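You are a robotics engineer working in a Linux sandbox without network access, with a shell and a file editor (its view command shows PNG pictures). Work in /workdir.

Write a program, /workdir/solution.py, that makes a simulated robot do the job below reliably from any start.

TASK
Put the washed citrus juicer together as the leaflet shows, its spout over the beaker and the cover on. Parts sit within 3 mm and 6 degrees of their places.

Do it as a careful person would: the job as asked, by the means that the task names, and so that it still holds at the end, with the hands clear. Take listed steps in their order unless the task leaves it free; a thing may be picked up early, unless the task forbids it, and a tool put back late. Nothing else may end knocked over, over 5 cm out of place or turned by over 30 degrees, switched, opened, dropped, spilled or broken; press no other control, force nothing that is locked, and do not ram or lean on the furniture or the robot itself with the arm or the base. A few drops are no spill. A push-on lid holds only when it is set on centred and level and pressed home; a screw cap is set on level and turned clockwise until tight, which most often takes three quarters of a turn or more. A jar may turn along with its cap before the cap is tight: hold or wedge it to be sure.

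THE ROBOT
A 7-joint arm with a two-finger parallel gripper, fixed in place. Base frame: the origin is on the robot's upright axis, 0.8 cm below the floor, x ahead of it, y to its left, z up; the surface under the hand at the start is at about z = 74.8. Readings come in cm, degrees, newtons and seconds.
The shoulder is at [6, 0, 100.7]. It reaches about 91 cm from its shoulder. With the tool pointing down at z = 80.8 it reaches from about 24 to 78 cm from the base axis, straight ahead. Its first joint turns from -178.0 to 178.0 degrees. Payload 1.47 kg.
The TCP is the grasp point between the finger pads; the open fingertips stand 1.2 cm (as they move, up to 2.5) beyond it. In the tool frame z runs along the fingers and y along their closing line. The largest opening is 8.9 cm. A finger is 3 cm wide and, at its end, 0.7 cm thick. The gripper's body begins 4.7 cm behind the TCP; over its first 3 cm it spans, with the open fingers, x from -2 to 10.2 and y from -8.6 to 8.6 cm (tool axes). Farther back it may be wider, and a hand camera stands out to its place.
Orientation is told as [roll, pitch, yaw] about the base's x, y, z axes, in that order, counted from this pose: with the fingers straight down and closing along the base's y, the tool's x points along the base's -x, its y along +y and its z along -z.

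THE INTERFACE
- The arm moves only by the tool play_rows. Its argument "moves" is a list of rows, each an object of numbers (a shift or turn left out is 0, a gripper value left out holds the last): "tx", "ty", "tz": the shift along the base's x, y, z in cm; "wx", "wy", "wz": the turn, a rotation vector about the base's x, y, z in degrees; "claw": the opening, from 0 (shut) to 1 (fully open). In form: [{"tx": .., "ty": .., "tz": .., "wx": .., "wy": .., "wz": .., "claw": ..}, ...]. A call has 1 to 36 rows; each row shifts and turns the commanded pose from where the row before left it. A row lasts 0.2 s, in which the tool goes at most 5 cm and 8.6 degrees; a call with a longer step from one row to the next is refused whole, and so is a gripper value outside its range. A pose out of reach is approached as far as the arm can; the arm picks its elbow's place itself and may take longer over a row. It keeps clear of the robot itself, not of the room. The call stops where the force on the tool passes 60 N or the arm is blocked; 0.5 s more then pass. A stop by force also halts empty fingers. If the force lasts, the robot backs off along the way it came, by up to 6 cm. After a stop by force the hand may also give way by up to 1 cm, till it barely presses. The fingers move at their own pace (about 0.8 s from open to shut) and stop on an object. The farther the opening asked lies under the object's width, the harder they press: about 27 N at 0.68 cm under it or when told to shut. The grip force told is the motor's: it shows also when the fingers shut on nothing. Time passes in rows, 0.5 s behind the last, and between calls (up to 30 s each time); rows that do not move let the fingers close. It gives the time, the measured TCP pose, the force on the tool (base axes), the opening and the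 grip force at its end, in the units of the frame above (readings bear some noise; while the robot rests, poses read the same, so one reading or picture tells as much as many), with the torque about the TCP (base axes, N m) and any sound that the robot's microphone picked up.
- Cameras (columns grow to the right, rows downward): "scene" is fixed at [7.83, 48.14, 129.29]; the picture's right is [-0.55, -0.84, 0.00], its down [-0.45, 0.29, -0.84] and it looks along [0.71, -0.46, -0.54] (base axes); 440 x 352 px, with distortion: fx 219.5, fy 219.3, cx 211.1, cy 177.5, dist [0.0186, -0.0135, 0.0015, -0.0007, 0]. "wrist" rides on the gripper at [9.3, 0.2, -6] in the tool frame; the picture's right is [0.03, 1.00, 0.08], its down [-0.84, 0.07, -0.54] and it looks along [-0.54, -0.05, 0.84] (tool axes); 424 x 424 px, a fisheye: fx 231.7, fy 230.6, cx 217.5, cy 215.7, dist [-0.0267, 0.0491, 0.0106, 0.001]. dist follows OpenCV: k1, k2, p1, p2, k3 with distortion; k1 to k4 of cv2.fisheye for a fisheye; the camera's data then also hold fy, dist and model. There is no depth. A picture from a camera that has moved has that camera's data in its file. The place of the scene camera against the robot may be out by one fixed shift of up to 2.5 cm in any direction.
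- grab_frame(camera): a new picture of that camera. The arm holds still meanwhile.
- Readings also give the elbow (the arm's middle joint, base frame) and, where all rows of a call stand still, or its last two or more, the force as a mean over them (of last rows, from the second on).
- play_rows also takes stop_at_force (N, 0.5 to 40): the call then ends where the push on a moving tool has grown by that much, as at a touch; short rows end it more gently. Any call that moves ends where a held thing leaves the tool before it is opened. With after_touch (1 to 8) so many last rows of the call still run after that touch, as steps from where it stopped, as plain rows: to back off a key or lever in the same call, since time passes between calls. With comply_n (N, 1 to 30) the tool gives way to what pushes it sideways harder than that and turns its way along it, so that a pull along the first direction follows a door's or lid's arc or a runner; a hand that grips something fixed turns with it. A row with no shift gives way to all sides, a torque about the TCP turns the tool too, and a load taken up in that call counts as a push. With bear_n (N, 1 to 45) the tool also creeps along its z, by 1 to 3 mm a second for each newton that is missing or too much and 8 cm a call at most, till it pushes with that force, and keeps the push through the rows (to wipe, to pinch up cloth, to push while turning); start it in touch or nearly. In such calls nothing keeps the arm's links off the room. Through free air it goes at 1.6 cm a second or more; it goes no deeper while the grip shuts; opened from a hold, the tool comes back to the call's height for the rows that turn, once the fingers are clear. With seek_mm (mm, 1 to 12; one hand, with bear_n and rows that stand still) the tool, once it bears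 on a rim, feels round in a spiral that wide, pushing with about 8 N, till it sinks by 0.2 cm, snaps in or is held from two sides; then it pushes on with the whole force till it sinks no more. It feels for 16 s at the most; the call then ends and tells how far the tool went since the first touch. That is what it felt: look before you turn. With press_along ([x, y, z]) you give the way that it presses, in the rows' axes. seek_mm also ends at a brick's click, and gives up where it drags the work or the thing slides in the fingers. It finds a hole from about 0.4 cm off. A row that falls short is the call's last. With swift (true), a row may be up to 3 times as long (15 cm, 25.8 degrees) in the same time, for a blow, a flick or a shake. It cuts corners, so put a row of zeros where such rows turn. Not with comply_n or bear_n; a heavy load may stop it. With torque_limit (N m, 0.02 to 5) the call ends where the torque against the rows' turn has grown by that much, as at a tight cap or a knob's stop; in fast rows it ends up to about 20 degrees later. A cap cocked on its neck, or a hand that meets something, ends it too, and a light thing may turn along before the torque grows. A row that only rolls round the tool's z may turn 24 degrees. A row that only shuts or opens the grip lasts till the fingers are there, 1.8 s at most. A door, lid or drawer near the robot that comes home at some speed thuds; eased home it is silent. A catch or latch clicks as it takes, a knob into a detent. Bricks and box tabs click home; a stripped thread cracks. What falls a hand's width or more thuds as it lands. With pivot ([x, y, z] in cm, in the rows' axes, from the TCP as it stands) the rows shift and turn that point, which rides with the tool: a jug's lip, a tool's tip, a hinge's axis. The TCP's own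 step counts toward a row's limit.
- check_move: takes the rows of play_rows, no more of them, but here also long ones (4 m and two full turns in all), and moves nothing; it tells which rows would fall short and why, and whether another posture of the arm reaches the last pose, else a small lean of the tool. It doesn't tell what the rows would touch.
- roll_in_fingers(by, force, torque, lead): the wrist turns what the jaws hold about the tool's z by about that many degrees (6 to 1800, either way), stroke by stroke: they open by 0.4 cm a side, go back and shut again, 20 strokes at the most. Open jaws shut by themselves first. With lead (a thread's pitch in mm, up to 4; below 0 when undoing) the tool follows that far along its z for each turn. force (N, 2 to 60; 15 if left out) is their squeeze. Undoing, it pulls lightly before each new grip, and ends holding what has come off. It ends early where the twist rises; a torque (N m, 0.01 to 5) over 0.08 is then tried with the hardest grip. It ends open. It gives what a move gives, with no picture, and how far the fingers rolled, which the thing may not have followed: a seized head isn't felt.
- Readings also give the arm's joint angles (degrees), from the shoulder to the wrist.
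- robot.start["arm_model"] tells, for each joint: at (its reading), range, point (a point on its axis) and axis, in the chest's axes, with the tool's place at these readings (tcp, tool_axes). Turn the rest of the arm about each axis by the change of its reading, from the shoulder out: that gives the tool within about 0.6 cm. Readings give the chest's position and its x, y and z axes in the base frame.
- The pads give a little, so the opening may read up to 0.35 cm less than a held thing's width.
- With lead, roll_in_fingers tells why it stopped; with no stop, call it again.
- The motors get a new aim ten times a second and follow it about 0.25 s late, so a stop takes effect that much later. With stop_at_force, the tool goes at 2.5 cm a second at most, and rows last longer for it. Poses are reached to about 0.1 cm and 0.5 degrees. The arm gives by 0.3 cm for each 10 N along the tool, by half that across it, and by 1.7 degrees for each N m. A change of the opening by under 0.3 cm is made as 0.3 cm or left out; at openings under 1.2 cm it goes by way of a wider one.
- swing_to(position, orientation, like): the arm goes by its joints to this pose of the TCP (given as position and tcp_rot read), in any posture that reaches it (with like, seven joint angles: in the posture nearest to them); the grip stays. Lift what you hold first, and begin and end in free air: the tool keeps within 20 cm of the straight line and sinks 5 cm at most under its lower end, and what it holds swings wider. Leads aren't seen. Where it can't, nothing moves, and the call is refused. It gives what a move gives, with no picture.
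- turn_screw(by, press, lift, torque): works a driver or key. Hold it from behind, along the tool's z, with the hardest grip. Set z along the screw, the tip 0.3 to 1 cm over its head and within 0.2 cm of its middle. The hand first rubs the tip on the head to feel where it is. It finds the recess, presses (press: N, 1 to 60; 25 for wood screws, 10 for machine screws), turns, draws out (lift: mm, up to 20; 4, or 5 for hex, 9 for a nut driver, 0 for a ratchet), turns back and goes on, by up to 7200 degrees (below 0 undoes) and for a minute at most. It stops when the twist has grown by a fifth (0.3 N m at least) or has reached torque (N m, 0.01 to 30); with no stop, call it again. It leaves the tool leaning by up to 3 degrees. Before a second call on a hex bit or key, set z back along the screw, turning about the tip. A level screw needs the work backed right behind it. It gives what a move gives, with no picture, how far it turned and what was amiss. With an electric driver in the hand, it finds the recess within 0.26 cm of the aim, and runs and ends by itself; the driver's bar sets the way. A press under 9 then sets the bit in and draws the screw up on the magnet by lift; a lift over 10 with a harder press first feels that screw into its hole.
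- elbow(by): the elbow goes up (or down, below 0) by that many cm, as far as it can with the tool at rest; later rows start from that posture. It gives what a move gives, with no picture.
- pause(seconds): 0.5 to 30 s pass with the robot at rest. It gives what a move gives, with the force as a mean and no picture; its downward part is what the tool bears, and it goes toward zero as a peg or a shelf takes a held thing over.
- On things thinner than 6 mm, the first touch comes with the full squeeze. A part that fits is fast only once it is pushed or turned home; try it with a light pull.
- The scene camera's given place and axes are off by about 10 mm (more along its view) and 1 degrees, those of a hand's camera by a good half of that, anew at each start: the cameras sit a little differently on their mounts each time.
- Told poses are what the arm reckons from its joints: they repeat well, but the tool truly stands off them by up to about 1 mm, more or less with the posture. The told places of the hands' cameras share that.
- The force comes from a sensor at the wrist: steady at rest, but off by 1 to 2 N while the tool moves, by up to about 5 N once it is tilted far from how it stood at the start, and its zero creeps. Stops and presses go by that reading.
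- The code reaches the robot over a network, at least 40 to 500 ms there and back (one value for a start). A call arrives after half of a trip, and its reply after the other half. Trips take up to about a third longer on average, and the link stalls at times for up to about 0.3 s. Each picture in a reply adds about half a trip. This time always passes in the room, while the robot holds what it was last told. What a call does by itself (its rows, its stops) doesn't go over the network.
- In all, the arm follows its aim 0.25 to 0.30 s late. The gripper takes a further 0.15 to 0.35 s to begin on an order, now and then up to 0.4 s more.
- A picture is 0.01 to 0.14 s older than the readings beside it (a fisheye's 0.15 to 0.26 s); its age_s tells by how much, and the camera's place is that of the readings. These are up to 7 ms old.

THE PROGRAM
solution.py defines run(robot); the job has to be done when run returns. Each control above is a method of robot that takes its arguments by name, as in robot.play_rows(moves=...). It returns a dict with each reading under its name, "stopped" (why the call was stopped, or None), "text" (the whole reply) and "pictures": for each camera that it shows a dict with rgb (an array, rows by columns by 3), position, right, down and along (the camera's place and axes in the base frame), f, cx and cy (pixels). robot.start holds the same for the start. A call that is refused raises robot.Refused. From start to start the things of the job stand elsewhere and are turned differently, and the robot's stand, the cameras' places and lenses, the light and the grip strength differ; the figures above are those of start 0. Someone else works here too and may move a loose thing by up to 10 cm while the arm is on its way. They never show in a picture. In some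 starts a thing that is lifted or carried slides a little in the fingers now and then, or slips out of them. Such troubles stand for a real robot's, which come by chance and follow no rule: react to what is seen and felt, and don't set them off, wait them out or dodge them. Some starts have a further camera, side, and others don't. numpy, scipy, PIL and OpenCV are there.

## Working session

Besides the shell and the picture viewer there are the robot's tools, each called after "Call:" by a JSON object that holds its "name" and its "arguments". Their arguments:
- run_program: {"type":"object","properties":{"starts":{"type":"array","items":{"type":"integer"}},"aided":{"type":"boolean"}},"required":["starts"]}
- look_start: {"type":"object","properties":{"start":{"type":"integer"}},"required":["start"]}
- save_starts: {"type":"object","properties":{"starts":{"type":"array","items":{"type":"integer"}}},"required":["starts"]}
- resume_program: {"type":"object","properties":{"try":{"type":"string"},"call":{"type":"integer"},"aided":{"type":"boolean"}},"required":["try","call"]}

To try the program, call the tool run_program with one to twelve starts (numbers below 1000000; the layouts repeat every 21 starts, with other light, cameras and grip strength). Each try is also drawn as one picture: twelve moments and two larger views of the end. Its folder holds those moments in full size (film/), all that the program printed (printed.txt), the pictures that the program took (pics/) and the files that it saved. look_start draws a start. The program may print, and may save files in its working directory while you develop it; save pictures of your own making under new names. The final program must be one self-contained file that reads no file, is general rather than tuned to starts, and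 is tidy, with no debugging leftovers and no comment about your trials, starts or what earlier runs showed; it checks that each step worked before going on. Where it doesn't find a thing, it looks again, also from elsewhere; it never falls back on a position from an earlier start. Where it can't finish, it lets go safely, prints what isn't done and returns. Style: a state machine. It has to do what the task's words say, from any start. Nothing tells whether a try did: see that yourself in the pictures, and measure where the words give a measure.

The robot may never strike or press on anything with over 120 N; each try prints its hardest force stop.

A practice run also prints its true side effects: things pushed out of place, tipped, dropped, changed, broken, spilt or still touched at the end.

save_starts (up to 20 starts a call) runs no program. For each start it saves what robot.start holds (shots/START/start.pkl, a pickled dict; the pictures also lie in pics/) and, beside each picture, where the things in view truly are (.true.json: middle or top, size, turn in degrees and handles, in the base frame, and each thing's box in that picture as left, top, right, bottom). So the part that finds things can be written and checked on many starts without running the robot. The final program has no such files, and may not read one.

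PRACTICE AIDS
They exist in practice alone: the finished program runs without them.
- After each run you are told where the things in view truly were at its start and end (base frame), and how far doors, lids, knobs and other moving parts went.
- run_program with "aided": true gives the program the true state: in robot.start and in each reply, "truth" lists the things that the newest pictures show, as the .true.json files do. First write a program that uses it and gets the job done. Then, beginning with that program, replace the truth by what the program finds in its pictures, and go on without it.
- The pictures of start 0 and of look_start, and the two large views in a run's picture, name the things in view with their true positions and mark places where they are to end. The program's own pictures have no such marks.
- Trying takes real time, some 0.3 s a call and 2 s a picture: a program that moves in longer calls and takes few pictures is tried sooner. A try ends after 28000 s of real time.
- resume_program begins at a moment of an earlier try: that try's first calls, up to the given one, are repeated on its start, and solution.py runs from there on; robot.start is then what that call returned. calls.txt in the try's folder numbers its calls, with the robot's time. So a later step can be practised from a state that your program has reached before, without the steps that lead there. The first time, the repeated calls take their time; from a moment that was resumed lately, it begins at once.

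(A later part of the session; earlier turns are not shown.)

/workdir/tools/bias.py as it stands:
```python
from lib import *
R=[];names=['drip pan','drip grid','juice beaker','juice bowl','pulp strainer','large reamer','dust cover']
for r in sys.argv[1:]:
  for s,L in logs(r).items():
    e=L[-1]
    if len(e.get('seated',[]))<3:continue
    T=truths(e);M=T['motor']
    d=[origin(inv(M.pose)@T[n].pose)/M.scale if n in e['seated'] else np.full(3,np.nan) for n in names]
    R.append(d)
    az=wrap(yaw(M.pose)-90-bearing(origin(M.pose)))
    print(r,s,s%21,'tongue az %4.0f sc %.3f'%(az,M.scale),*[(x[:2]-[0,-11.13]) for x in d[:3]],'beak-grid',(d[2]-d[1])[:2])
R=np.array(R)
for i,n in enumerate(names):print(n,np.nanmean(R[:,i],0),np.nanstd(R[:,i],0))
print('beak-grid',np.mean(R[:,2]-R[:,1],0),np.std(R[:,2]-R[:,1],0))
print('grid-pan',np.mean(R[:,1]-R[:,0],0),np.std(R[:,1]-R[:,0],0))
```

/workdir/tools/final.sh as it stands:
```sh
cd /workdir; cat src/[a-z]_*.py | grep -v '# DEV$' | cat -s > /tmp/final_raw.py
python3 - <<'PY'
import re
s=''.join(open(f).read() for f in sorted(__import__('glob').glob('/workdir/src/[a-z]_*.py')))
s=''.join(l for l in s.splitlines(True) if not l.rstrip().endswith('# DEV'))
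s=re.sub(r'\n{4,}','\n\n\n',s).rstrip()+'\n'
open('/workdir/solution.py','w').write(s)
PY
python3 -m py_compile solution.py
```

Call:
{"name": "run_program", "arguments": {"starts": [47,60,6061,11147,7078,1016,130,136,148,144], "aided": true}}

```text
start 47: the program ran to its end; ended at 217 s after 117 calls; force stops 0; side effects: none; picture: runs/048_start47/film.png
truly, at the start (base frame, cm): juicer motor middle [52.7, 5.7, 79.0], turned 174.0 degrees; drip pan middle [54.7, 43.1, 74.7], turned -21.0 degrees; drip grid middle [54.7, 30.5, 75.1], turned 166.0 degrees; juice beaker middle [62.8, 28.9, 76.7], turned 128.0 degrees; drive shaft middle [51.8, -13.6, 77.2], turned -85.0 degrees; juice bowl middle [72.4, -26.8, 76.3], turned 32.0 degrees; pulp strainer middle [55.4, -30.4, 74.7], turned -176.0 degrees; small reamer middle [58.8, -16.8, 75.5], turned -27.0 degrees; large reamer middle [69.6, -15.3, 76.3], turned 168.0 degrees; dust cover middle [67.9, 41.8, 77.8], turned 159.0 degrees
truly, at the end (base frame, cm): juicer motor middle [52.7, 5.7, 79.0], turned 174.0 degrees; drip pan middle [53.4, 12.4, 75.0], turned -96.0 degrees; drip grid middle [53.4, 12.4, 75.9], turned 174.0 degrees; juice beaker middle [53.3, 12.5, 78.5], turned 159.0 degrees; drive shaft middle [51.8, -13.6, 77.2], turned -85.0 degrees; juice bowl middle [72.4, -26.8, 76.3], turned 32.0 degrees; pulp strainer middle [55.4, -30.4, 74.7], turned -176.0 degrees; small reamer middle [58.8, -16.8, 75.5], turned -27.0 degrees; large reamer middle [69.6, -15.3, 76.3], turned 168.0 degrees; dust cover middle [67.9, 41.8, 77.8], turned 159.0 degrees; parts tray middle [62.7, 38.2, 74.1], turned -95.0 degrees; parts tray middle [64.5, -23.2, 74.1], turned -89.0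 degrees
Not done: drive shaft, juice bowl, pulp strainer, small reamer, large reamer, dust cover

start 60: the program ran to its end; ended at 208 s after 117 calls; force stops 0; side effects: none; picture: runs/048_start60/film.png
truly, at the start (base frame, cm): juicer motor middle [54.8, -2.9, 80.0], turned 180.0 degrees; drip pan middle [56.0, 32.5, 75.8], turned 143.0 degrees; drip grid middle [51.5, 19.6, 76.2], turned 86.0 degrees; juice beaker middle [62.6, 14.3, 77.8], turned -93.0 degrees; drive shaft middle [49.8, -26.3, 78.3], turned 18.0 degrees; juice bowl middle [67.1, 28.2, 77.3], turned 142.0 degrees; pulp strainer middle [50.7, -40.7, 75.8], turned 163.0 degrees; small reamer middle [55.4, -26.8, 76.6], turned 80.0 degrees; large reamer middle [63.9, -28.1, 77.3], turned 63.0 degrees; dust cover middle [65.4, -39.1, 78.9], turned -71.0 degrees
truly, at the end (base frame, cm): juicer motor middle [54.8, -2.9, 80.0], turned 180.0 degrees; drip pan middle [54.8, 3.9, 76.1], turned -91.0 degrees; drip grid middle [54.9, 4.0, 76.9], turned 179.0 degrees; juice beaker middle [54.9, 4.0, 79.5], turned -94.0 degrees; drive shaft middle [49.8, -26.3, 78.3], turned 18.0 degrees; juice bowl middle [67.1, 28.2, 77.3], turned 142.0 degrees; pulp strainer middle [50.7, -40.7, 75.8], turned 163.0 degrees; small reamer middle [55.4, -26.8, 76.6], turned 80.0 degrees; large reamer middle [63.9, -28.1, 77.3], turned 63.0 degrees; dust cover middle [65.4, -39.1, 78.9], turned -71.0 degrees; parts tray middle [62.7, 24.5, 75.2], turned -100.0 degrees; teal t-shirt middle [90.4, 12.5, 78.8], its own corners (two of the hem, then the upper outer ends) [[80.9, 12.0, 75.0], [91.5, 14.3, 74.6], [81.8, 0.0, 75.7], [83.7, 18.8, 74.6]], the middle of its top edge [101.4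, 8.7, 74.9], 12% lying open
Not done: drive shaft, juice bowl, pulp strainer, small reamer, large reamer, dust cover

start 6061: the program ran to its end; ended at 214 s after 115 calls; force stops 0; side effects: none; picture: runs/048_start6061/film.png
truly, at the start (base frame, cm): juicer motor middle [56.2, -8.4, 79.4], turned 78.0 degrees; drip pan middle [58.5, 14.9, 74.6], turned -9.0 degrees; drip grid middle [52.8, 27.9, 75.1], turned -148.0 degrees; juice beaker middle [67.8, 14.4, 76.9], turned -147.0 degrees; drive shaft middle [57.9, -31.3, 77.4], turned -136.0 degrees; juice bowl middle [66.6, 29.8, 76.4], turned 19.0 degrees; pulp strainer middle [60.1, -41.7, 74.7], turned -31.0 degrees; small reamer middle [63.6, -26.5, 75.5], turned -141.0 degrees; large reamer middle [72.5, -27.5, 76.4], turned -164.0 degrees; dust cover middle [74.4, -42.3, 78.1], turned -8.0 degrees
truly, at the end (base frame, cm): juicer motor middle [56.2, -8.4, 79.4], turned 78.0 degrees; drip pan middle [63.5, -10.0, 75.0], turned -13.0 degrees; drip grid middle [63.6, -10.0, 76.0], turned -103.0 degrees; juice beaker middle [63.5, -9.9, 78.8], turned 114.0 degrees; drive shaft middle [57.9, -31.3, 77.4], turned -136.0 degrees; juice bowl middle [66.6, 29.8, 76.4], turned 19.0 degrees; pulp strainer middle [60.1, -41.7, 74.7], turned -31.0 degrees; small reamer middle [63.6, -26.5, 75.5], turned -141.0 degrees; large reamer middle [72.5, -27.5, 76.4], turned -164.0 degrees; dust cover middle [74.4, -42.3, 78.1], turned -8.0 degrees; parts tray middle [67.6, -37.7, 74.0], turned -89.0 degrees; citrus juicer leaflet middle [95.0, -30.1, 86.6], turned -87.0 degrees; parts tray middle [63.7, 22.6, 74.0], turned -73.0 degrees; teal t-shirt middle [93.2, 13.1, 77.6],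 its own corners (two of the hem, then the upper outer ends) [[83.8, 11.7, 73.8], [94.1, 15.0, 73.4], [85.8, -0.2, 74.5], [86.0, 18.7, 73.4]], the middle of its top edge [104.5, 10.4, 73.7], 12% lying open
Not done: drive shaft, juice bowl, pulp strainer, small reamer, large reamer, dust cover

start 11147: the program ran to its end; ended at 196 s after 121 calls; force stops 0; side effects: none; picture: runs/048_start11147/film.png
truly, at the start (base frame, cm): juicer motor middle [63.6, -4.3, 79.2], turned -12.0 degrees; drip pan middle [48.5, 30.1, 74.7], turned -4.0 degrees; drip grid middle [46.2, 19.9, 75.2], turned 83.0 degrees; juice beaker middle [55.0, 18.0, 76.8], turned 94.0 degrees; drive shaft middle [53.6, -26.5, 77.3], turned 35.0 degrees; juice bowl middle [72.3, -38.2, 76.4], turned -173.0 degrees; pulp strainer middle [55.6, -43.5, 74.8], turned 143.0 degrees; small reamer middle [59.2, -26.2, 75.6], turned -87.0 degrees; large reamer middle [69.5, -25.9, 76.4], turned 143.0 degrees; dust cover middle [62.8, 29.2, 78.0], turned 65.0 degrees; parts tray middle [57.1, 25.7, 74.1], turned -91.0 degrees
truly, at the end (base frame, cm): juicer motor middle [63.6, -4.3, 79.2], turned -12.0 degrees; drip pan middle [62.1, -11.2, 75.1], turned -12.0 degrees; drip grid middle [62.1, -11.1, 76.0], turned -12.0 degrees; juice beaker middle [62.2, -11.1, 78.7], turned 112.0 degrees; drive shaft middle [53.6, -26.5, 77.3], turned 35.0 degrees; juice bowl middle [72.3, -38.2, 76.4], turned -173.0 degrees; pulp strainer middle [55.6, -43.5, 74.8], turned 143.0 degrees; small reamer middle [59.2, -26.2, 75.6], turned -87.0 degrees; large reamer middle [69.5, -25.9, 76.4], turned 143.0 degrees; dust cover middle [62.9, 29.2, 78.0], turned 65.0 degrees;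 parts tray middle [63.8, -35.5, 74.1], turned -83.0 degrees; citrus juicer leaflet middle [90.4, -26.0, 86.7], turned -85.0 degrees; teal t-shirt middle [87.3, 17.2, 77.8], its own corners (two of the hem, then the upper outer ends) [[78.0, 15.5, 74.0], [88.2, 19.2, 73.6], [80.3, 3.7, 74.6], [79.9, 22.6, 73.6]], the middle of its top edge [98.7, 14.8, 73.9], 12% lying open; parts tray middle [57.1, 25.7, 74.1], turned -91.0 degrees
Not done: drive shaft, juice bowl, pulp strainer, small reamer, large reamer, dust cover

start 7078: the program ran to its end; ended at 243 s after 142 calls; force stops 0; side effects: none; picture: runs/048_start7078/film.png
truly, at the start (base frame, cm): juicer motor middle [56.6, -2.2, 78.8], turned -76.0 degrees; drip pan middle [48.1, 19.0, 74.5], turned -46.0 degrees; drip grid middle [45.3, 30.9, 74.9], turned -174.0 degrees; juice beaker middle [56.8, 16.0, 76.5], turned -93.0 degrees; drive shaft middle [46.1, -28.9, 77.0], turned 133.0 degrees; juice bowl middle [63.5, 27.8, 76.1], turned -156.0 degrees; pulp strainer middle [51.0, -41.8, 74.5], turned -97.0 degrees; small reamer middle [54.4, -29.4, 75.3], turned -124.0 degrees; large reamer middle [64.5, -29.2, 76.1], turned 130.0 degrees; dust cover middle [66.1, -43.8, 77.6], turned -91.0 degrees; parts tray middle [56.5, 24.0, 73.9], turned -85.0 degrees
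truly, at the end (base frame, cm): juicer motor middle [56.6, -2.2, 78.8], turned -76.0 degrees; drip pan middle [50.0, -3.9, 74.8], turned -166.0 degrees; drip grid middle [50.0, -3.9, 75.7], turned 104.0 degrees; juice beaker middle [49.9, -3.9, 78.3], turned -108.0 degrees; drive shaft middle [46.1, -28.9, 77.0], turned 133.0 degrees; juice bowl middle [63.5, 27.8, 76.1], turned -156.0 degrees; pulp strainer middle [51.0, -41.8, 74.5], turned -97.0 degrees; small reamer middle [54.4, -29.4, 75.3], turned -124.0 degrees; large reamer middle [64.5, -29.2, 76.1], turned 130.0 degrees; dust cover middle [66.1, -43.8, 77.6], turned -91.0 degrees; parts tray middle [56.5, 24.0, 73.9], turned -85.0 degrees; parts tray middle [58.6, -38.2, 73.9], turned -87.0 degrees
carry: the way up ended early: stopped in row 7: the held thing left the tool; the commanded pose is now the measured one
Not done: drive shaft, juice bowl, pulp strainer, small reamer, large reamer, dust cover

start 1016: the program ran to its end; ended at 248 s after 142 calls; force stops 0; side effects: none; picture: runs/048_start1016/film.png
truly, at the start (base frame, cm): juicer motor middle [56.4, 46.4, 80.3], turned 126.0 degrees; drip pan middle [37.3, 52.8, 75.7], turned 22.0 degrees; drip grid middle [30.8, 60.4, 76.2], turned 31.0 degrees; juice beaker middle [46.4, 55.5, 77.9], turned -67.0 degrees; drive shaft middle [61.0, 16.7, 78.4], turned -56.0 degrees; juice bowl middle [40.3, 68.9, 77.4], turned -94.0 degrees; pulp strainer middle [75.6, 9.5, 75.8], turned 135.0 degrees; small reamer middle [66.5, 20.7, 76.6], turned 7.0 degrees; large reamer middle [69.2, 26.3, 77.4], turned -51.0 degrees; dust cover middle [82.0, 22.9, 79.0], turned -131.0 degrees
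truly, at the end (base frame, cm): juicer motor middle [53.4, 43.9, 80.3], turned 126.0 degrees; drip pan middle [59.1, 48.1, 76.1], turned 36.0 degrees; drip grid middle [59.1, 48.1, 77.0], turned 126.0 degrees; juice beaker middle [59.3, 48.0, 79.8], turned -92.0 degrees; drive shaft middle [61.0, 16.7, 78.4], turned -56.0 degrees; juice bowl middle [40.3, 68.9, 77.4], turned -94.0 degrees; pulp strainer middle [75.6, 9.5, 75.8], turned 135.0 degrees; small reamer middle [66.5, 20.7, 76.6], turned 7.0 degrees; large reamer middle [69.2, 26.3, 77.4], turned -51.0 degrees; dust cover middle [82.0, 22.9, 79.0], turned -131.0 degrees; teal t-shirt middle [64.9, 73.9, 78.8], its own corners (two of the hem, then the upper outer ends) [[58.5, 66.9, 74.9], [64.4, 76.0, 74.6], [67.7, 59.0, 75.6], [55.7, 73.7, 74.5]], the middle of its top edge [75.3, 79.0, 74.9], 12% lying open; parts tray middle [38.9, 62.8, 75.1], turned -46.0 degrees; citrus juicer leaflet middle [93.7, 41.7, 87.7], turned -48.0 degrees; parts tray middle [74.8, 19.7, 75.1], turned -37.0 degrees
find_motor: the motor is not to be seen
Not done: drive shaft, juice bowl, pulp strainer, small reamer, large reamer, dust cover

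start 130: the program ran to its end; ended at 217 s after 121 calls; force stops 0; side effects: none; picture: runs/048_start130/film.png
truly, at the start (base frame, cm): juicer motor middle [55.0, 5.8, 79.2], turned -143.0 degrees; drip pan middle [51.9, 29.5, 74.9], turned 39.0 degrees; drip grid middle [50.7, 39.8, 75.4], turned -51.0 degrees; juice beaker middle [62.1, 24.0, 77.0], turned 16.0 degrees; drive shaft middle [51.1, -20.2, 77.5], turned -136.0 degrees; juice bowl middle [69.0, -32.8, 76.5], turned -102.0 degrees; pulp strainer middle [54.3, -38.5, 75.0], turned -31.0 degrees; small reamer middle [59.2, -21.4, 75.8], turned 150.0 degrees; large reamer middle [69.4, -22.5, 76.5], turned -15.0 degrees; dust cover middle [65.0, 38.8, 78.1], turned 111.0 degrees
truly, at the end (base frame, cm): juicer motor middle [55.0, 5.8, 79.2], turned -143.0 degrees; drip pan middle [51.0, 11.3, 75.3], turned -143.0 degrees; drip grid middle [51.0, 11.4, 76.1], turned 37.0 degrees; juice beaker middle [51.0, 11.3, 78.7], turned -67.0 degrees; drive shaft middle [51.1, -20.2, 77.5], turned -136.0 degrees; juice bowl middle [69.0, -32.8, 76.5], turned -102.0 degrees; pulp strainer middle [54.3, -38.5, 75.0], turned -31.0 degrees; small reamer middle [59.2, -21.4, 75.8], turned 150.0 degrees; large reamer middle [69.4, -22.5, 76.5], turned -15.0 degrees; dust cover middle [65.0, 38.8, 78.1], turned 111.0 degrees; parts tray middle [60.8, 34.1, 74.4], turned -89.0 degrees
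Not done: drive shaft, juice bowl, pulp strainer, small reamer, large reamer, dust cover

start 136: the program ran to its end; ended at 234 s after 119 calls; force stops 0; side effects: none; picture: runs/048_start136/film.png
truly, at the start (base frame, cm): juicer motor middle [66.0, 2.9, 80.1], turned 11.0 degrees; drip pan middle [57.6, 37.5, 75.7], turned -14.0 degrees; drip grid middle [57.6, 24.2, 76.2], turned 83.0 degrees; juice beaker middle [66.5, 24.5, 77.8], turned 35.0 degrees; drive shaft middle [52.1, -18.8, 78.3], turned 66.0 degrees; juice bowl middle [72.4, 36.8, 77.3], turned -144.0 degrees; pulp strainer middle [57.7, -31.3, 75.8], turned 59.0 degrees; small reamer middle [61.3, -21.9, 76.6], turned 67.0 degrees; large reamer middle [71.5, -18.1, 77.3], turned -160.0 degrees; dust cover middle [73.0, -30.1, 78.9], turned -83.0 degrees; parts tray middle [65.5, 32.3, 75.2], turned -87.0 degrees
truly, at the end (base frame, cm): juicer motor middle [66.0, 2.9, 80.1], turned 11.0 degrees; drip pan middle [67.3, -3.8, 76.0], turned 11.0 degrees; drip grid middle [67.2, -3.8, 76.9], turned 11.0 degrees; juice beaker middle [67.2, -3.8, 79.6], turned -44.0 degrees; drive shaft middle [52.1, -18.8, 78.3], turned 66.0 degrees; juice bowl middle [72.4, 36.8, 77.3], turned -144.0 degrees; pulp strainer middle [57.7, -31.3, 75.8], turned 59.0 degrees; small reamer middle [61.3, -21.9, 76.6], turned 67.0 degrees; large reamer middle [71.5, -18.1, 77.3], turned -160.0 degrees; dust cover middle [73.0, -30.1, 78.9], turned -83.0 degrees; parts tray middle [65.1, -27.6, 75.2], turned -92.0 degrees; citrus juicer leaflet middle [92.7, -23.6, 87.7], turned -91.0 degrees; teal t-shirt middle [93.7, 19.7, 78.8], its own corners (two of the hem, then the upper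 outer ends) [[84.2, 18.9, 74.9], [94.8, 21.6, 74.6], [85.5, 6.9, 75.6], [86.9, 25.8, 74.5]], the middle of its top edge [104.8, 16.3, 74.9], 12% lying open; parts tray middle [65.5, 32.3, 75.2], turned -87.0 degrees
Not done: drive shaft, juice bowl, pulp strainer, small reamer, large reamer, dust cover

start 148: the program ran to its end; ended at 187 s after 115 calls; force stops 0; side effects: none; picture: runs/048_start148/film.png
truly, at the start (base frame, cm): juicer motor middle [56.6, -2.2, 78.8], turned -76.0 degrees; drip pan middle [48.1, 19.0, 74.5], turned -46.0 degrees; drip grid middle [45.3, 30.9, 74.9], turned -174.0 degrees; juice beaker middle [56.8, 16.0, 76.5], turned -93.0 degrees; drive shaft middle [46.1, -28.9, 77.0], turned 133.0 degrees; juice bowl middle [63.5, 27.8, 76.1], turned -156.0 degrees; pulp strainer middle [51.0, -41.8, 74.5], turned -97.0 degrees; small reamer middle [54.4, -29.4, 75.3], turned -124.0 degrees; large reamer middle [64.5, -29.2, 76.1], turned 130.0 degrees; dust cover middle [66.1, -43.8, 77.6], turned -91.0 degrees
truly, at the end (base frame, cm): juicer motor middle [56.6, -2.2, 78.8], turned -76.0 degrees; drip pan middle [50.1, -3.9, 74.8], turned -166.0 degrees; drip grid middle [50.0, -3.9, 75.7], turned 104.0 degrees; juice beaker middle [50.1, -3.9, 78.3], turned -102.0 degrees; drive shaft middle [46.1, -28.9, 77.0], turned 133.0 degrees; juice bowl middle [63.5, 27.8, 76.1], turned -156.0 degrees; pulp strainer middle [51.0, -41.8, 74.5], turned -97.0 degrees; small reamer middle [54.4, -29.4, 75.3], turned -124.0 degrees; large reamer middle [64.5, -29.2, 76.1], turned 130.0 degrees; dust cover middle [66.1, -43.8, 77.6], turned -91.0 degrees; parts tray middle [56.5, 24.0, 73.9], turned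 -85.0 degrees; parts tray middle [58.6, -38.2, 73.9], turned -87.0 degrees
Not done: drive shaft, juice bowl, pulp strainer, small reamer, large reamer, dust cover

start 144: the program ran to its end; ended at 257 s after 151 calls; force stops 0; side effects: none; picture: runs/048_start144/film.png
truly, at the start (base frame, cm): juicer motor middle [54.8, -2.9, 80.0], turned 180.0 degrees; drip pan middle [56.0, 32.5, 75.8], turned 143.0 degrees; drip grid middle [51.5, 19.6, 76.2], turned 86.0 degrees; juice beaker middle [62.6, 14.3, 77.8], turned -93.0 degrees; drive shaft middle [49.8, -26.3, 78.3], turned 18.0 degrees; juice bowl middle [67.1, 28.2, 77.3], turned 142.0 degrees; pulp strainer middle [50.7, -40.7, 75.8], turned 163.0 degrees; small reamer middle [55.4, -26.8, 76.6], turned 80.0 degrees; large reamer middle [63.9, -28.1, 77.3], turned 63.0 degrees; dust cover middle [65.4, -39.1, 78.9], turned -71.0 degrees; parts tray middle [59.5, -35.0, 75.2], turned -94.0 degrees
truly, at the end (base frame, cm): juicer motor middle [54.8, -2.9, 80.0], turned 180.0 degrees; drip pan middle [54.9, 3.9, 76.1], turned -90.0 degrees; drip grid middle [54.8, 3.9, 76.9], turned 180.0 degrees; juice beaker middle [55.0, 4.1, 79.5], turned -94.0 degrees; drive shaft middle [49.8, -26.3, 78.3], turned 18.0 degrees; juice bowl middle [67.1, 28.2, 77.3], turned 142.0 degrees; pulp strainer middle [50.7, -40.7, 75.8], turned 163.0 degrees; small reamer middle [55.4, -26.8, 76.6], turned 80.0 degrees; large reamer middle [63.9, -28.1, 77.3], turned 63.0 degrees; dust cover middle [65.4, -39.1, 78.9], turned -71.0 degrees; parts tray middle [62.7, 24.5, 75.2], turned -100.0 degrees; teal t-shirt middle [90.4, 12.5, 78.8], its own corners (two of the hem, then the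 upper outer ends) [[80.9, 12.0, 75.0], [91.5, 14.3, 74.6], [81.8, 0.0, 75.7], [83.7, 18.8, 74.6]], the middle of its top edge [101.4, 8.7, 74.9], 12% lying open
approach: things are not as they seemed
Not done: drive shaft, juice bowl, pulp strainer, small reamer, large reamer, dust cover
```

```bash
cd /workdir/tools && export OMP_NUM_THREADS=1 && R=$(ls ../runs | tail -1 | cut -d_ -f1) && echo $R && python3 bias.py $R 2>/dev/null | grep -v nan; for d in ../runs/${R}_*; do echo $d; grep -h "^centre\|^TROUBLE\|^placed.*\(grid\|beaker\)" $d/trace.txt | cut -d'|' -f1 | cut -c1-100; done; sh final.sh
```

```text
048
048 47 5 tongue az   82 sc 0.995 [0.   0.06] [0.   0.06] [ 0.11 -0.03] beak-grid [ 0.11 -0.09]
048 60 18 tongue az   97 sc 0.991 [ 0.   -0.03] [-0.1  -0.13] [-0.1  -0.13] beak-grid [0. 0.]
048 130 4 tongue az  125 sc 0.995 [-0.12 -0.  ] [-0.18 -0.08] [-0.12 -0.  ] beak-grid [0.06 0.08]
048 136 10 tongue az  -85 sc 1.009 [-0.    0.07] [-0.1   0.08] [-0.1   0.08] beak-grid [0. 0.]
048 144 18 tongue az   97 sc 0.991 [-0.1  -0.03] [ 0.   -0.03] [-0.2  -0.23] beak-grid [-0.2 -0.2]
048 148 1 tongue az -165 sc 1.000 [0.08 0.11] [0.05 0.01] [0.08 0.11] beak-grid [0.02 0.1 ]
048 1016 8 tongue az   -4 sc 1.054 [0.05 0.11] [0.05 0.11] [-0.14  0.02] beak-grid [-0.19 -0.1 ]
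048 6061 13 tongue az   -4 sc 1.090 [-0.04 -0.03] [-0.02 -0.12] [ 0.05 -0.01] beak-grid [0.07 0.11]
048 7078 1 tongue az -165 sc 1.000 [0.05 0.01] [0.05 0.01] [ 0.03 -0.08] beak-grid [-0.02 -0.1 ]
048 11147 17 tongue az -102 sc 1.032 [-0.03 -0.02] [-0.05  0.08] [0.04 0.1 ] beak-grid [0.09 0.02]
drip pan [ -0.01 -11.1    0.75] [0.06 0.05 0.04]
drip grid [ -0.03 -11.13   1.12] [0.07 0.08 0.03]
juice beaker [ -0.04 -11.15   2.16] [0.1  0.1  0.04]
beak-grid [-0.01 -0.02  1.03] [0.1  0.1  0.04]
grid-pan [-0.02 -0.03  0.37] [0.06 0.06 0.04]
../runs/048_start1016
TROUBLE find_motor the motor is not to be seen
placed drip grid 1 0.94 [0.05 0.08] 0.1 1.5 
centre juice beaker [ 0.01 -0.08] [-0.01  0.  ] None
placed juice beaker 1 0.63 [ 0.   -0.06] 0.0 0.4 
../runs/048_start11147
centre drip grid [-0.05  0.11] [ 0.01 -0.01] None
placed drip grid 1 0.94 [-0.08  0.14] 0.3 0.6 
placed juice beaker 1 0.84 [0.07 0.07] 0.0 0.5 
../runs/048_start130
centre drip grid [-0.16  0.05] [-0.04  0.  ] None
placed drip grid 1 0.94 [-0.05 -0.03] 0.1 0.6 
placed juice beaker 1 0.86 [-0.03 -0.06] 0.0 0.7 
../runs/048_start136
centre drip grid [-0.06 -0.07] [ 0.05 -0.  ] None
placed drip grid 1 0.95 [-0.06  0.04] 0.1 0.3 
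centre juice beaker [-0.02  0.07] [ 0.07 -0.01] None
placed juice beaker 1 0.69 [-0.07 -0.08] 0.0 0.5 
../runs/048_start144
centre drip grid [-0.06 -0.05] [0.07 0.02] None
placed drip grid 1 0.96 [ 0.06 -0.04] 0.1 0.3 
TROUBLE approach things are not as they seemed
placed juice beaker 1 0.79 [0.07 0.11] 0.0 0.5 
../runs/048_start148
placed drip grid 1 0.94 [-0.01 -0.02] 0.1 0.5 
placed juice beaker 1 0.83 [0.08 0.02] 0.0 0.7 
../runs/048_start47
placed drip grid 1 0.95 [-0.03  0.11] -0.2 0.5 
centre juice beaker [-0.07  0.02] [ 0.03 -0.02] None
placed juice beaker 1 0.82 [-0.09  0.09] 0.0 0.2 
../runs/048_start60
placed drip grid 1 0.94 [-0.03 -0.1 ] -0.2 0.5 
centre juice beaker [-0.08  0.  ] [0.06 0.03] None
placed juice beaker 1 0.78 [-0.05  0.05] 0.0 0.7 
../runs/048_start6061
placed drip grid 1 0.95 [ 0.   -0.01] 0.1 0.3 
placed juice beaker 1 0.81 [-0.03 -0.05] 0.0 0.3 
../runs/048_start7078
TROUBLE carry the way up ended early: stopped in row 7: the held thing left the tool; the commanded 
placed drip grid 1 0.95 [ 0.05 -0.04] 0.2 0.5 
placed juice beaker 1 0.82 [-0.09  0.01] 0.0 0.3 
```

```bash
cd /workdir && cp -r src src_048 2>/dev/null; sh tools/final.sh && wc -l solution.py && awk 'length>100' solution.py | head && python3 -c "import ast;ast.parse(open('solution.py').read())" && ls && cat tools/meas.py
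```

```text
2012 solution.py
__pycache__
pics
runs
shots
solution.py
src
src_021
src_028
src_035
src_039
src_042
src_043
src_046
src_048
start0
tools
v
"""stdin lines: start, then x y z yaw of motor, pan, grid, beaker, bowl, strainer, large reamer, cover"""
import sys,numpy as np
N=['pan','grid','beak','bowl','strn','ream','covr'];Y=np.array([-11.13]*3+[-1.92,0,0,0])+4.3;P=[90,180,0,360,0,45,0]
H=np.array([-4.02,-3.14,-0.5,6.7,6.6,11.6,12.4])
for l in sys.stdin:
    v=l.split()
    if not v:continue
    a=np.array(v[1:],float).reshape(8,4);t=np.radians(a[0,3]);R=np.array([[np.cos(t),-np.sin(t),0],[np.sin(t),np.cos(t),0],[0,0,1]])
    d=(a[1:,:3]-a[0,:3])@R;n=np.c_[0*Y,Y,H];s=(d*n).sum()/(n*n).sum();e=d-n*s
    w=[(y-a[0,3]+p/2)%p-p/2 if p else 0 for y,p in zip(a[1:,3],P)]
    print(v[0],'scale %.3f'%s,' '.join('%s %.2f/%d'%(k,np.linalg.norm(x),y) for k,x,y in zip(N,e,w)),'| worst %.2f cm %d deg'%(np.linalg.norm(e,axis=1).max(),np.abs(w).max()))
```

```bash
cd /workdir && diff -r src_046 src
```

```text
diff -r src_046/d_arm.py src/d_arm.py
121a122,128
>     def adjust(self, change, force):
>         """Eases a load that bears and sets it down changed; if that is resisted, as it was."""
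>         start, lift = self.aim, shift(z=0.25)
>         free = self.feel(lift @ start, lift @ change @ start, force=force)
>         self.feel(change @ start if free else start, stride=0.15, force=3)
>         return free
> 
diff -r src_046/f_job.py src/f_job.py
72a73
>     loose: bool = False     # whether it fits so loosely that it is centred by sight
82,84c83,85
<           Hold(0.27, 1.42, 2.2, 20, range(90, 360, 180), (-3.35, 3.35), cost=7)]),
<     Part("juice beaker", "drip grid", (-11.23, 2.08), 1.8, 0, [Hold(5.2, 3.5, 5.5, 30)],
<          waist=(5.1, 2.4), steady=18, play=(0.18, 4.5, 4)),
---
>           Hold(0.27, 1.42, 2.2, 20, range(90, 360, 180), (-3.35, 3.35), cost=7)], loose=True),
>     Part("juice beaker", "motor", (-11.23, 2.08), 1.8, 0, [Hold(5.2, 3.5, 5.5, 30)],
>          waist=(5.1, 2.4), steady=18, play=(0.18, 4.5, 4), loose=True),
528c529
<         """Takes out the twist that a part may have got in the fingers.
---
>         """Takes out the twist that a part may have got in the fingers, and centres a loose fit.
530c531
<         That of the shaft cannot be seen, so it is set midway between its stops on the stub.
---
>         The shaft's twist cannot be seen, so it is set midway between its stops on the stub.
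544,545c545
<             lift, goal = shift(z=0.25), about(axis, turn(Z * twist)) @ arm.aim
<             if not arm.feel(lift @ arm.aim, lift @ goal, force=8):
---
>             if not arm.adjust(about(axis, turn(Z * twist)), force=8):
547c547,550
<             arm.feel(goal, stride=0.15, force=3)
---
>         to_centre = (origin(seat) - origin(bench.held.pose))[:2]
>         if self.part.loose and norm(to_centre) > 0.07:
>             arm.adjust(shift(*to_centre), force=4)
>             trace("centre", self.part.name, to_centre, (origin(seat) - origin(bench.held.pose))[:2], arm.hindrance)  # DEV
```

Call:
{"name": "run_program", "arguments": {"starts": [63,64,65,66,67,69,70,72,81,89,92,97], "aided": false}}

```text
start 63: the program ran to its end; ended at 650 s after 318 calls; force stops 0; side effects: none; picture: runs/049_start63/film.png
truly, at the start (base frame, cm): juicer motor middle [47.5, 5.2, 80.4], turned -77.0 degrees; drip pan middle [52.6, 46.3, 76.0], turned -17.0 degrees; drip grid middle [50.5, 33.9, 76.5], turned -163.0 degrees; juice beaker middle [70.9, -13.4, 78.1], turned -11.0 degrees; drive shaft middle [55.8, -14.0, 78.6], turned 106.0 degrees; juice bowl middle [71.1, -26.3, 77.6], turned 171.0 degrees; pulp strainer middle [57.8, -26.8, 76.1], turned 172.0 degrees; small reamer middle [60.0, -15.5, 76.9], turned 142.0 degrees; large reamer middle [60.0, 27.5, 77.6], turned 30.0 degrees; dust cover middle [65.8, 40.3, 79.2], turned -61.0 degrees
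truly, at the end (base frame, cm): juicer motor middle [47.4, 5.3, 80.4], turned -78.0 degrees; drip pan middle [40.6, 3.8, 76.4], turned -168.0 degrees; drip grid middle [40.7, 3.7, 77.3], turned 102.0 degrees; juice beaker middle [40.6, 3.8, 79.9], turned 121.0 degrees; juice bowl middle [49.7, 5.9, 87.1], turned -78.0 degrees; pulp strainer middle [51.5, 6.3, 87.0], turned -148.0 degrees; large reamer middle [51.5, 6.2, 92.0], turned 151.0 degrees; dust cover middle [51.7, 6.2, 92.8], turned -79.0 degrees
The juicer is put together.

start 64: the program ran to its end; ended at 564 s after 316 calls; force stops 0; side effects: none; picture: runs/049_start64/film.png
truly, at the start (base frame, cm): juicer motor middle [56.6, -2.2, 78.8], turned -76.0 degrees; drip pan middle [48.1, 19.0, 74.5], turned -46.0 degrees; drip grid middle [45.3, 30.9, 74.9], turned -174.0 degrees; juice beaker middle [56.8, 16.0, 76.5], turned -93.0 degrees; drive shaft middle [46.1, -28.9, 77.0], turned 133.0 degrees; juice bowl middle [63.5, 27.8, 76.1], turned -156.0 degrees; pulp strainer middle [51.0, -41.8, 74.5], turned -97.0 degrees; small reamer middle [54.4, -29.4, 75.3], turned -124.0 degrees; large reamer middle [64.5, -29.2, 76.1], turned 130.0 degrees; dust cover middle [66.1, -43.8, 77.6], turned -91.0 degrees; parts tray middle [58.6, -38.2, 73.9], turned -87.0 degrees
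truly, at the end (base frame, cm): juicer motor middle [56.6, -2.2, 78.8], turned -76.0 degrees; drip pan middle [50.0, -3.9, 74.8], turned -166.0 degrees; drip grid middle [50.1, -3.9, 75.7], turned 105.0 degrees; juice beaker middle [49.9, -4.0, 78.3], turned -105.0 degrees; juice bowl middle [58.9, -1.5, 85.6], turned -75.0 degrees; pulp strainer middle [60.8, -1.0, 85.4], turned -52.0 degrees; large reamer middle [60.8, -1.1, 90.5], turned -30.0 degrees; dust cover middle [60.8, -1.0, 91.3], turned -46.0 degrees; parts tray middle [56.5, 24.0, 73.9], turned -85.0 degrees
The juicer is put together.

start 65: the program ran to its end; ended at 603 s after 318 calls; force stops 0; side effects: none; picture: runs/049_start65/film.png
truly, at the start (base frame, cm): juicer motor middle [63.1, -7.8, 80.4], turned 76.0 degrees; drip pan middle [57.9, 28.0, 75.8], turned 118.0 degrees; drip grid middle [56.4, 14.6, 76.3], turned 32.0 degrees; juice beaker middle [63.2, -31.6, 78.0], turned 125.0 degrees; drive shaft middle [50.6, -30.7, 78.4], turned -61.0 degrees; juice bowl middle [65.4, -44.7, 77.5], turned 60.0 degrees; pulp strainer middle [50.2, -46.3, 75.8], turned -172.0 degrees; small reamer middle [55.4, -32.7, 76.7], turned 127.0 degrees; large reamer middle [65.3, 14.9, 77.5], turned -58.0 degrees; dust cover middle [71.8, 24.5, 79.1], turned -137.0 degrees; parts tray middle [65.8, 21.5, 75.2], turned -94.0 degrees
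truly, at the end (base frame, cm): juicer motor middle [63.1, -7.8, 80.4], turned 76.0 degrees; drip pan middle [70.1, -9.6, 76.2], turned 75.0 degrees; drip grid middle [70.2, -9.6, 77.1], turned 76.0 degrees; juice beaker middle [70.2, -9.6, 79.8], turned -39.0 degrees; juice bowl middle [60.7, -7.1, 87.4], turned 75.0 degrees; pulp strainer middle [58.8, -6.6, 87.3], turned -154.0 degrees; large reamer middle [58.8, -6.6, 92.5], turned 30.0 degrees; dust cover middle [58.8, -6.6, 93.4], turned -61.0 degrees; teal t-shirt middle [92.7, 5.7, 78.9], its own corners (two of the hem, then the upper outer ends) [[83.2, 5.9, 75.0], [94.0, 7.5, 74.7], [83.3, -6.2, 75.7], [86.5, 12.5, 74.6]], the middle of its top edge [103.4, 1.3, 74.9], 12% lying open; citrus juicer leaflet middle [88.2, -37.1, 87.8], turned -96.0 degrees
The juicer is put together.

start 66: the program ran to its end; ended at 563 s after 320 calls; force stops 0; side effects: none; picture: runs/049_start66/film.png
truly, at the start (base frame, cm): juicer motor middle [43.7, -1.6, 80.9], turned -59.0 degrees; drip pan middle [50.7, 21.1, 76.3], turned 131.0 degrees; drip grid middle [52.4, 32.0, 76.8], turned -91.0 degrees; juice beaker middle [67.4, -26.3, 78.5], turned -90.0 degrees; drive shaft middle [54.4, -23.6, 78.9], turned -34.0 degrees; juice bowl middle [66.7, 29.3, 77.9], turned -167.0 degrees; pulp strainer middle [56.5, -37.9, 76.3], turned -135.0 degrees; small reamer middle [59.8, -25.9, 77.2], turned 46.0 degrees; large reamer middle [62.2, 17.3, 77.9], turned 11.0 degrees; dust cover middle [70.8, -37.4, 79.6], turned 95.0 degrees; parts tray middle [64.8, -34.4, 75.7], turned -89.0 degrees
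truly, at the end (base frame, cm): juicer motor middle [43.7, -1.6, 80.9], turned -58.0 degrees; drip pan middle [37.6, -5.4, 76.6], turned 32.0 degrees; drip grid middle [37.5, -5.4, 77.5], turned 122.0 degrees; juice beaker middle [37.4, -5.5, 80.3], turned -29.0 degrees; juice bowl middle [45.9, -0.3, 87.9], turned -57.0 degrees; pulp strainer middle [47.6, 0.8, 87.8], turned -131.0 degrees; large reamer middle [47.6, 0.9, 93.1], turned -58.0 degrees; dust cover middle [47.5, 0.9, 93.9], turned 122.0 degrees
The juicer is put together.

start 67: the program ran to its end; ended at 608 s after 351 calls; force stops 0; side effects: none; picture: runs/049_start67/film.png
truly, at the start (base frame, cm): juicer motor middle [55.0, 5.8, 79.2], turned -143.0 degrees; drip pan middle [51.8, 29.5, 74.9], turned 39.0 degrees; drip grid middle [50.7, 39.8, 75.4], turned -51.0 degrees; juice beaker middle [62.1, 24.0, 77.0], turned 16.0 degrees; drive shaft middle [51.1, -20.2, 77.5], turned -136.0 degrees; juice bowl middle [69.0, -32.8, 76.5], turned -102.0 degrees; pulp strainer middle [54.3, -38.5, 75.0], turned -31.0 degrees; small reamer middle [59.2, -21.4, 75.8], turned 150.0 degrees; large reamer middle [69.5, -22.5, 76.5], turned -15.0 degrees; dust cover middle [65.0, 38.8, 78.1], turned 112.0 degrees
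truly, at the end (base frame, cm): juicer motor middle [55.0, 5.8, 79.2], turned -143.0 degrees; drip pan middle [50.9, 11.3, 75.3], turned -143.0 degrees; drip grid middle [51.0, 11.4, 76.1], turned 37.0 degrees; juice beaker middle [51.0, 11.3, 78.7], turned -68.0 degrees; juice bowl middle [56.5, 4.1, 85.9], turned -144.0 degrees; pulp strainer middle [57.7, 2.5, 85.8], turned -25.0 degrees; large reamer middle [57.7, 2.5, 90.8], turned 82.0 degrees; dust cover middle [57.6, 2.5, 91.6], turned 144.0 degrees; parts tray middle [60.8, 34.1, 74.4], turned -89.0 degrees
carry: the way up ended early: stopped in row 6: the held thing left the tool; the commanded pose is now the measured one
The juicer is put together.

start 69: the program ran to its end; ended at 621 s after 350 calls; force stops 0; side effects: none; picture: runs/049_start69/film.png
truly, at the start (base frame, cm): juicer motor middle [54.9, 1.4, 80.0], turned 45.0 degrees; drip pan middle [58.6, 26.6, 75.6], turned -117.0 degrees; drip grid middle [60.3, 38.1, 76.1], turned 64.0 degrees; juice beaker middle [67.7, 24.4, 77.7], turned -37.0 degrees; drive shaft middle [52.1, -21.9, 78.2], turned 27.0 degrees; juice bowl middle [74.2, 36.4, 77.2], turned 108.0 degrees; pulp strainer middle [53.5, -33.8, 75.6], turned -64.0 degrees; small reamer middle [60.1, -19.2, 76.5], turned -166.0 degrees; large reamer middle [66.0, -20.1, 77.2], turned 95.0 degrees; dust cover middle [67.8, -34.0, 78.8], turned -31.0 degrees; parts tray middle [68.5, 31.3, 75.0], turned -103.0 degrees
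truly, at the end (base frame, cm): juicer motor middle [54.9, 1.4, 80.0], turned 45.0 degrees; drip pan middle [59.9, -3.6, 75.9], turned -135.0 degrees; drip grid middle [59.9, -3.7, 76.8], turned 45.0 degrees; juice beaker middle [59.9, -3.6, 79.5], turned -83.0 degrees; juice bowl middle [53.2, 3.3, 87.0], turned 44.0 degrees; pulp strainer middle [51.8, 4.8, 86.8], turned -47.0 degrees; large reamer middle [51.8, 4.6, 92.0], turned 44.0 degrees; dust cover middle [51.8, 4.7, 92.8], turned -77.0 degrees; parts tray middle [61.0, -28.1, 75.0], turned -93.0 degrees
carry: the way up ended early: stopped in row 5: the held thing left the tool; the commanded pose is now the measured one
The juicer is put together.

start 70: the program ran to its end; ended at 550 s after 318 calls; force stops 0; side effects: none; picture: runs/049_start70/film.png
truly, at the start (base frame, cm): juicer motor middle [49.0, -15.9, 80.2], turned 29.0 degrees; drip pan middle [54.1, 17.5, 75.9], turned 175.0 degrees; drip grid middle [52.9, 7.0, 76.4], turned 67.0 degrees; juice beaker middle [59.7, -44.6, 78.0], turned -142.0 degrees; drive shaft middle [46.0, -42.5, 78.4], turned -160.0 degrees; juice bowl middle [66.5, 17.2, 77.5], turned -11.0 degrees; pulp strainer middle [49.0, -56.5, 76.0], turned -37.0 degrees; small reamer middle [52.4, -43.4, 76.8], turned 57.0 degrees; large reamer middle [61.8, 5.2, 77.5], turned 52.0 degrees; dust cover middle [64.2, -56.3, 79.0], turned 108.0 degrees
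truly, at the end (base frame, cm): juicer motor middle [49.0, -15.9, 80.2], turned 29.0 degrees; drip pan middle [52.3, -21.8, 76.3], turned 119.0 degrees; drip grid middle [52.3, -21.9, 77.1], turned 28.0 degrees; juice beaker middle [52.2, -21.8, 79.7], turned -143.0 degrees; juice bowl middle [47.9, -13.7, 86.9], turned 29.0 degrees; pulp strainer middle [47.0, -12.1, 86.8], turned -38.0 degrees; large reamer middle [47.1, -12.1, 91.7], turned -62.0 degrees; dust cover middle [47.1, -12.1, 92.5], turned 136.0 degrees
The juicer is put together.

start 72: the program ran to its end; ended at 618 s after 324 calls; force stops 0; side effects: none; picture: runs/049_start72/film.png
truly, at the start (base frame, cm): juicer motor middle [62.4, 2.7, 79.8], turned 121.0 degrees; drip pan middle [58.7, 38.9, 75.1], turned -108.0 degrees; drip grid middle [58.3, 28.1, 75.6], turned -130.0 degrees; juice beaker middle [68.4, 25.6, 77.3], turned -136.0 degrees; drive shaft middle [52.5, -14.5, 77.8], turned 11.0 degrees; juice bowl middle [75.7, 34.0, 76.8], turned -120.0 degrees; pulp strainer middle [53.4, -29.1, 75.2], turned -69.0 degrees; small reamer middle [58.4, -14.8, 76.0], turned -155.0 degrees; large reamer middle [65.9, -20.4, 76.8], turned -8.0 degrees; dust cover middle [69.0, -33.3, 78.5], turned 37.0 degrees
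truly, at the end (base frame, cm): juicer motor middle [62.5, 2.6, 79.8], turned 120.0 degrees; drip pan middle [68.7, 6.3, 75.5], turned 30.0 degrees; drip grid middle [68.6, 6.4, 76.4], turned -60.0 degrees; juice beaker middle [68.6, 6.2, 79.2], turned -144.0 degrees; juice bowl middle [60.2, 1.3, 86.9], turned 120.0 degrees; pulp strainer middle [58.5, 0.3, 86.7], turned -39.0 degrees; large reamer middle [58.6, 0.3, 92.0], turned -60.0 degrees; dust cover middle [58.5, 0.3, 92.9], turned 7.0 degrees; teal t-shirt middle [94.8, 19.3, 78.2], its own corners (two of the hem, then the upper outer ends) [[85.4, 19.4, 74.4], [96.1, 21.0, 74.0], [85.4, 7.4, 75.0], [88.7, 26.0, 74.0]], the middle of its top edge [105.5, 14.7, 74.3], 12% lying open; parts tray middle [68.4, 32.0, 74.5], turned -98.0 degrees
The juicer is put together.

start 81: the program ran to its end; ended at 573 s after 331 calls; force stops 0; side effects: none; picture: runs/049_start81/film.png
truly, at the start (base frame, cm): juicer motor middle [54.8, -2.9, 80.0], turned 180.0 degrees; drip pan middle [56.0, 32.5, 75.8], turned 143.0 degrees; drip grid middle [51.5, 19.6, 76.2], turned 86.0 degrees; juice beaker middle [62.6, 14.3, 77.8], turned -93.0 degrees; drive shaft middle [49.8, -26.3, 78.3], turned 18.0 degrees; juice bowl middle [67.1, 28.2, 77.3], turned 142.0 degrees; pulp strainer middle [50.7, -40.7, 75.8], turned 163.0 degrees; small reamer middle [55.4, -26.8, 76.6], turned 80.0 degrees; large reamer middle [63.9, -28.1, 77.3], turned 63.0 degrees; dust cover middle [65.4, -39.1, 78.9], turned -71.0 degrees
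truly, at the end (base frame, cm): juicer motor middle [50.7, -6.1, 80.0], turned 177.0 degrees; drip pan middle [51.1, 0.6, 76.1], turned -93.0 degrees; drip grid middle [51.1, 0.6, 76.9], turned 177.0 degrees; juice beaker middle [51.0, 0.6, 79.5], turned -97.0 degrees; juice bowl middle [50.6, -8.4, 86.7], turned 177.0 degrees; pulp strainer middle [50.6, -10.3, 86.6], turned 159.0 degrees; large reamer middle [50.5, -10.4, 91.5], turned -48.0 degrees; dust cover middle [50.6, -10.4, 92.3], turned -44.0 degrees; parts tray middle [62.7, 24.5, 75.2], turned -100.0 degrees
calibrate_camera: the motor is not where it seemed to be
The juicer is put together.

start 89: the program ran to its end; ended at 693 s after 345 calls; force stops 0; side effects: none; picture: runs/049_start89/film.png
truly, at the start (base frame, cm): juicer motor middle [52.7, 5.7, 79.0], turned 174.0 degrees; drip pan middle [54.7, 43.1, 74.7], turned -21.0 degrees; drip grid middle [54.7, 30.5, 75.1], turned 166.0 degrees; juice beaker middle [62.8, 28.9, 76.7], turned 128.0 degrees; drive shaft middle [51.8, -13.6, 77.2], turned -85.0 degrees; juice bowl middle [72.4, -26.8, 76.3], turned 32.0 degrees; pulp strainer middle [55.4, -30.4, 74.7], turned -176.0 degrees; small reamer middle [58.8, -16.8, 75.5], turned -27.0 degrees; large reamer middle [69.6, -15.3, 76.3], turned 168.0 degrees; dust cover middle [67.9, 41.8, 77.8], turned 159.0 degrees; parts tray middle [64.5, -23.2, 74.1], turned -89.0 degrees
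truly, at the end (base frame, cm): juicer motor middle [52.7, 5.7, 79.0], turned 174.0 degrees; drip pan middle [53.4, 12.4, 75.0], turned -96.0 degrees; drip grid middle [53.3, 12.3, 75.9], turned 174.0 degrees; juice beaker middle [53.4, 12.4, 78.5], turned 152.0 degrees; juice bowl middle [52.5, 3.4, 85.7], turned 174.0 degrees; pulp strainer middle [52.3, 1.5, 85.6], turned -151.0 degrees; large reamer middle [52.3, 1.4, 90.6], turned -140.0 degrees; dust cover middle [52.3, 1.5, 91.4], turned 124.0 degrees; parts tray middle [62.7, 38.2, 74.1], turned -95.0 degrees
take: the pulp strainer is not where it was
The juicer is put together.

start 92: the program ran to its end; ended at 760 s after 351 calls; force stops 0; side effects: none; picture: runs/049_start92/film.png
truly, at the start (base frame, cm): juicer motor middle [56.4, 46.4, 80.3], turned 126.0 degrees; drip pan middle [37.3, 52.8, 75.7], turned 22.0 degrees; drip grid middle [30.8, 60.4, 76.2], turned 31.0 degrees; juice beaker middle [46.4, 55.5, 77.9], turned -67.0 degrees; drive shaft middle [61.0, 16.7, 78.4], turned -56.0 degrees; juice bowl middle [40.3, 68.9, 77.4], turned -94.0 degrees; pulp strainer middle [75.6, 9.5, 75.8], turned 135.0 degrees; small reamer middle [66.5, 20.7, 76.6], turned 7.0 degrees; large reamer middle [69.2, 26.3, 77.4], turned -51.0 degrees; dust cover middle [82.0, 22.9, 79.0], turned -131.0 degrees; parts tray middle [38.9, 62.8, 75.1], turned -46.0 degrees
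truly, at the end (base frame, cm): juicer motor middle [54.8, 45.1, 80.3], turned 127.0 degrees; drip pan middle [60.6, 49.3, 76.1], turned 37.0 degrees; drip grid middle [60.6, 49.3, 77.0], turned 127.0 degrees; juice beaker middle [60.6, 49.3, 79.8], turned -121.0 degrees; juice bowl middle [52.7, 43.7, 87.4], turned 127.0 degrees; pulp strainer middle [51.1, 42.5, 87.3], turned 112.0 degrees; large reamer middle [51.1, 42.4, 92.5], turned 36.0 degrees; dust cover middle [51.2, 42.3, 93.4], turned -95.0 degrees; parts tray middle [38.9, 62.8, 75.1], turned -46.0 degrees
The juicer is put together.

start 97: the program ran to its end; ended at 693 s after 347 calls; force stops 0; side effects: none; picture: runs/049_start97/film.png
truly, at the start (base frame, cm): juicer motor middle [56.2, -8.3, 79.4], turned 78.0 degrees; drip pan middle [58.5, 14.9, 74.6], turned -9.0 degrees; drip grid middle [52.8, 28.0, 75.1], turned -148.0 degrees; juice beaker middle [67.8, 14.5, 76.9], turned -147.0 degrees; drive shaft middle [57.9, -31.3, 77.4], turned -136.0 degrees; juice bowl middle [66.6, 29.8, 76.4], turned 19.0 degrees; pulp strainer middle [60.1, -41.7, 74.7], turned -31.0 degrees; small reamer middle [63.6, -26.5, 75.5], turned -141.0 degrees; large reamer middle [72.5, -27.5, 76.4], turned -164.0 degrees; dust cover middle [74.4, -42.3, 78.1], turned -8.0 degrees
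truly, at the end (base frame, cm): juicer motor middle [56.2, -8.3, 79.4], turned 78.0 degrees; drip pan middle [63.5, -9.9, 75.0], turned -13.0 degrees; drip grid middle [63.5, -9.9, 76.0], turned -103.0 degrees; juice beaker middle [63.5, -9.9, 78.8], turned 114.0 degrees; juice bowl middle [53.7, -7.6, 86.7], turned 77.0 degrees; pulp strainer middle [51.7, -7.2, 86.6], turned -41.0 degrees; large reamer middle [51.6, -7.1, 92.0], turned -102.0 degrees; dust cover middle [51.7, -7.2, 92.9], turned 39.0 degrees
carry: the way up ended early: stopped in row 6: the held thing left the tool; the commanded pose is now the measured one
The juicer is put together.
```

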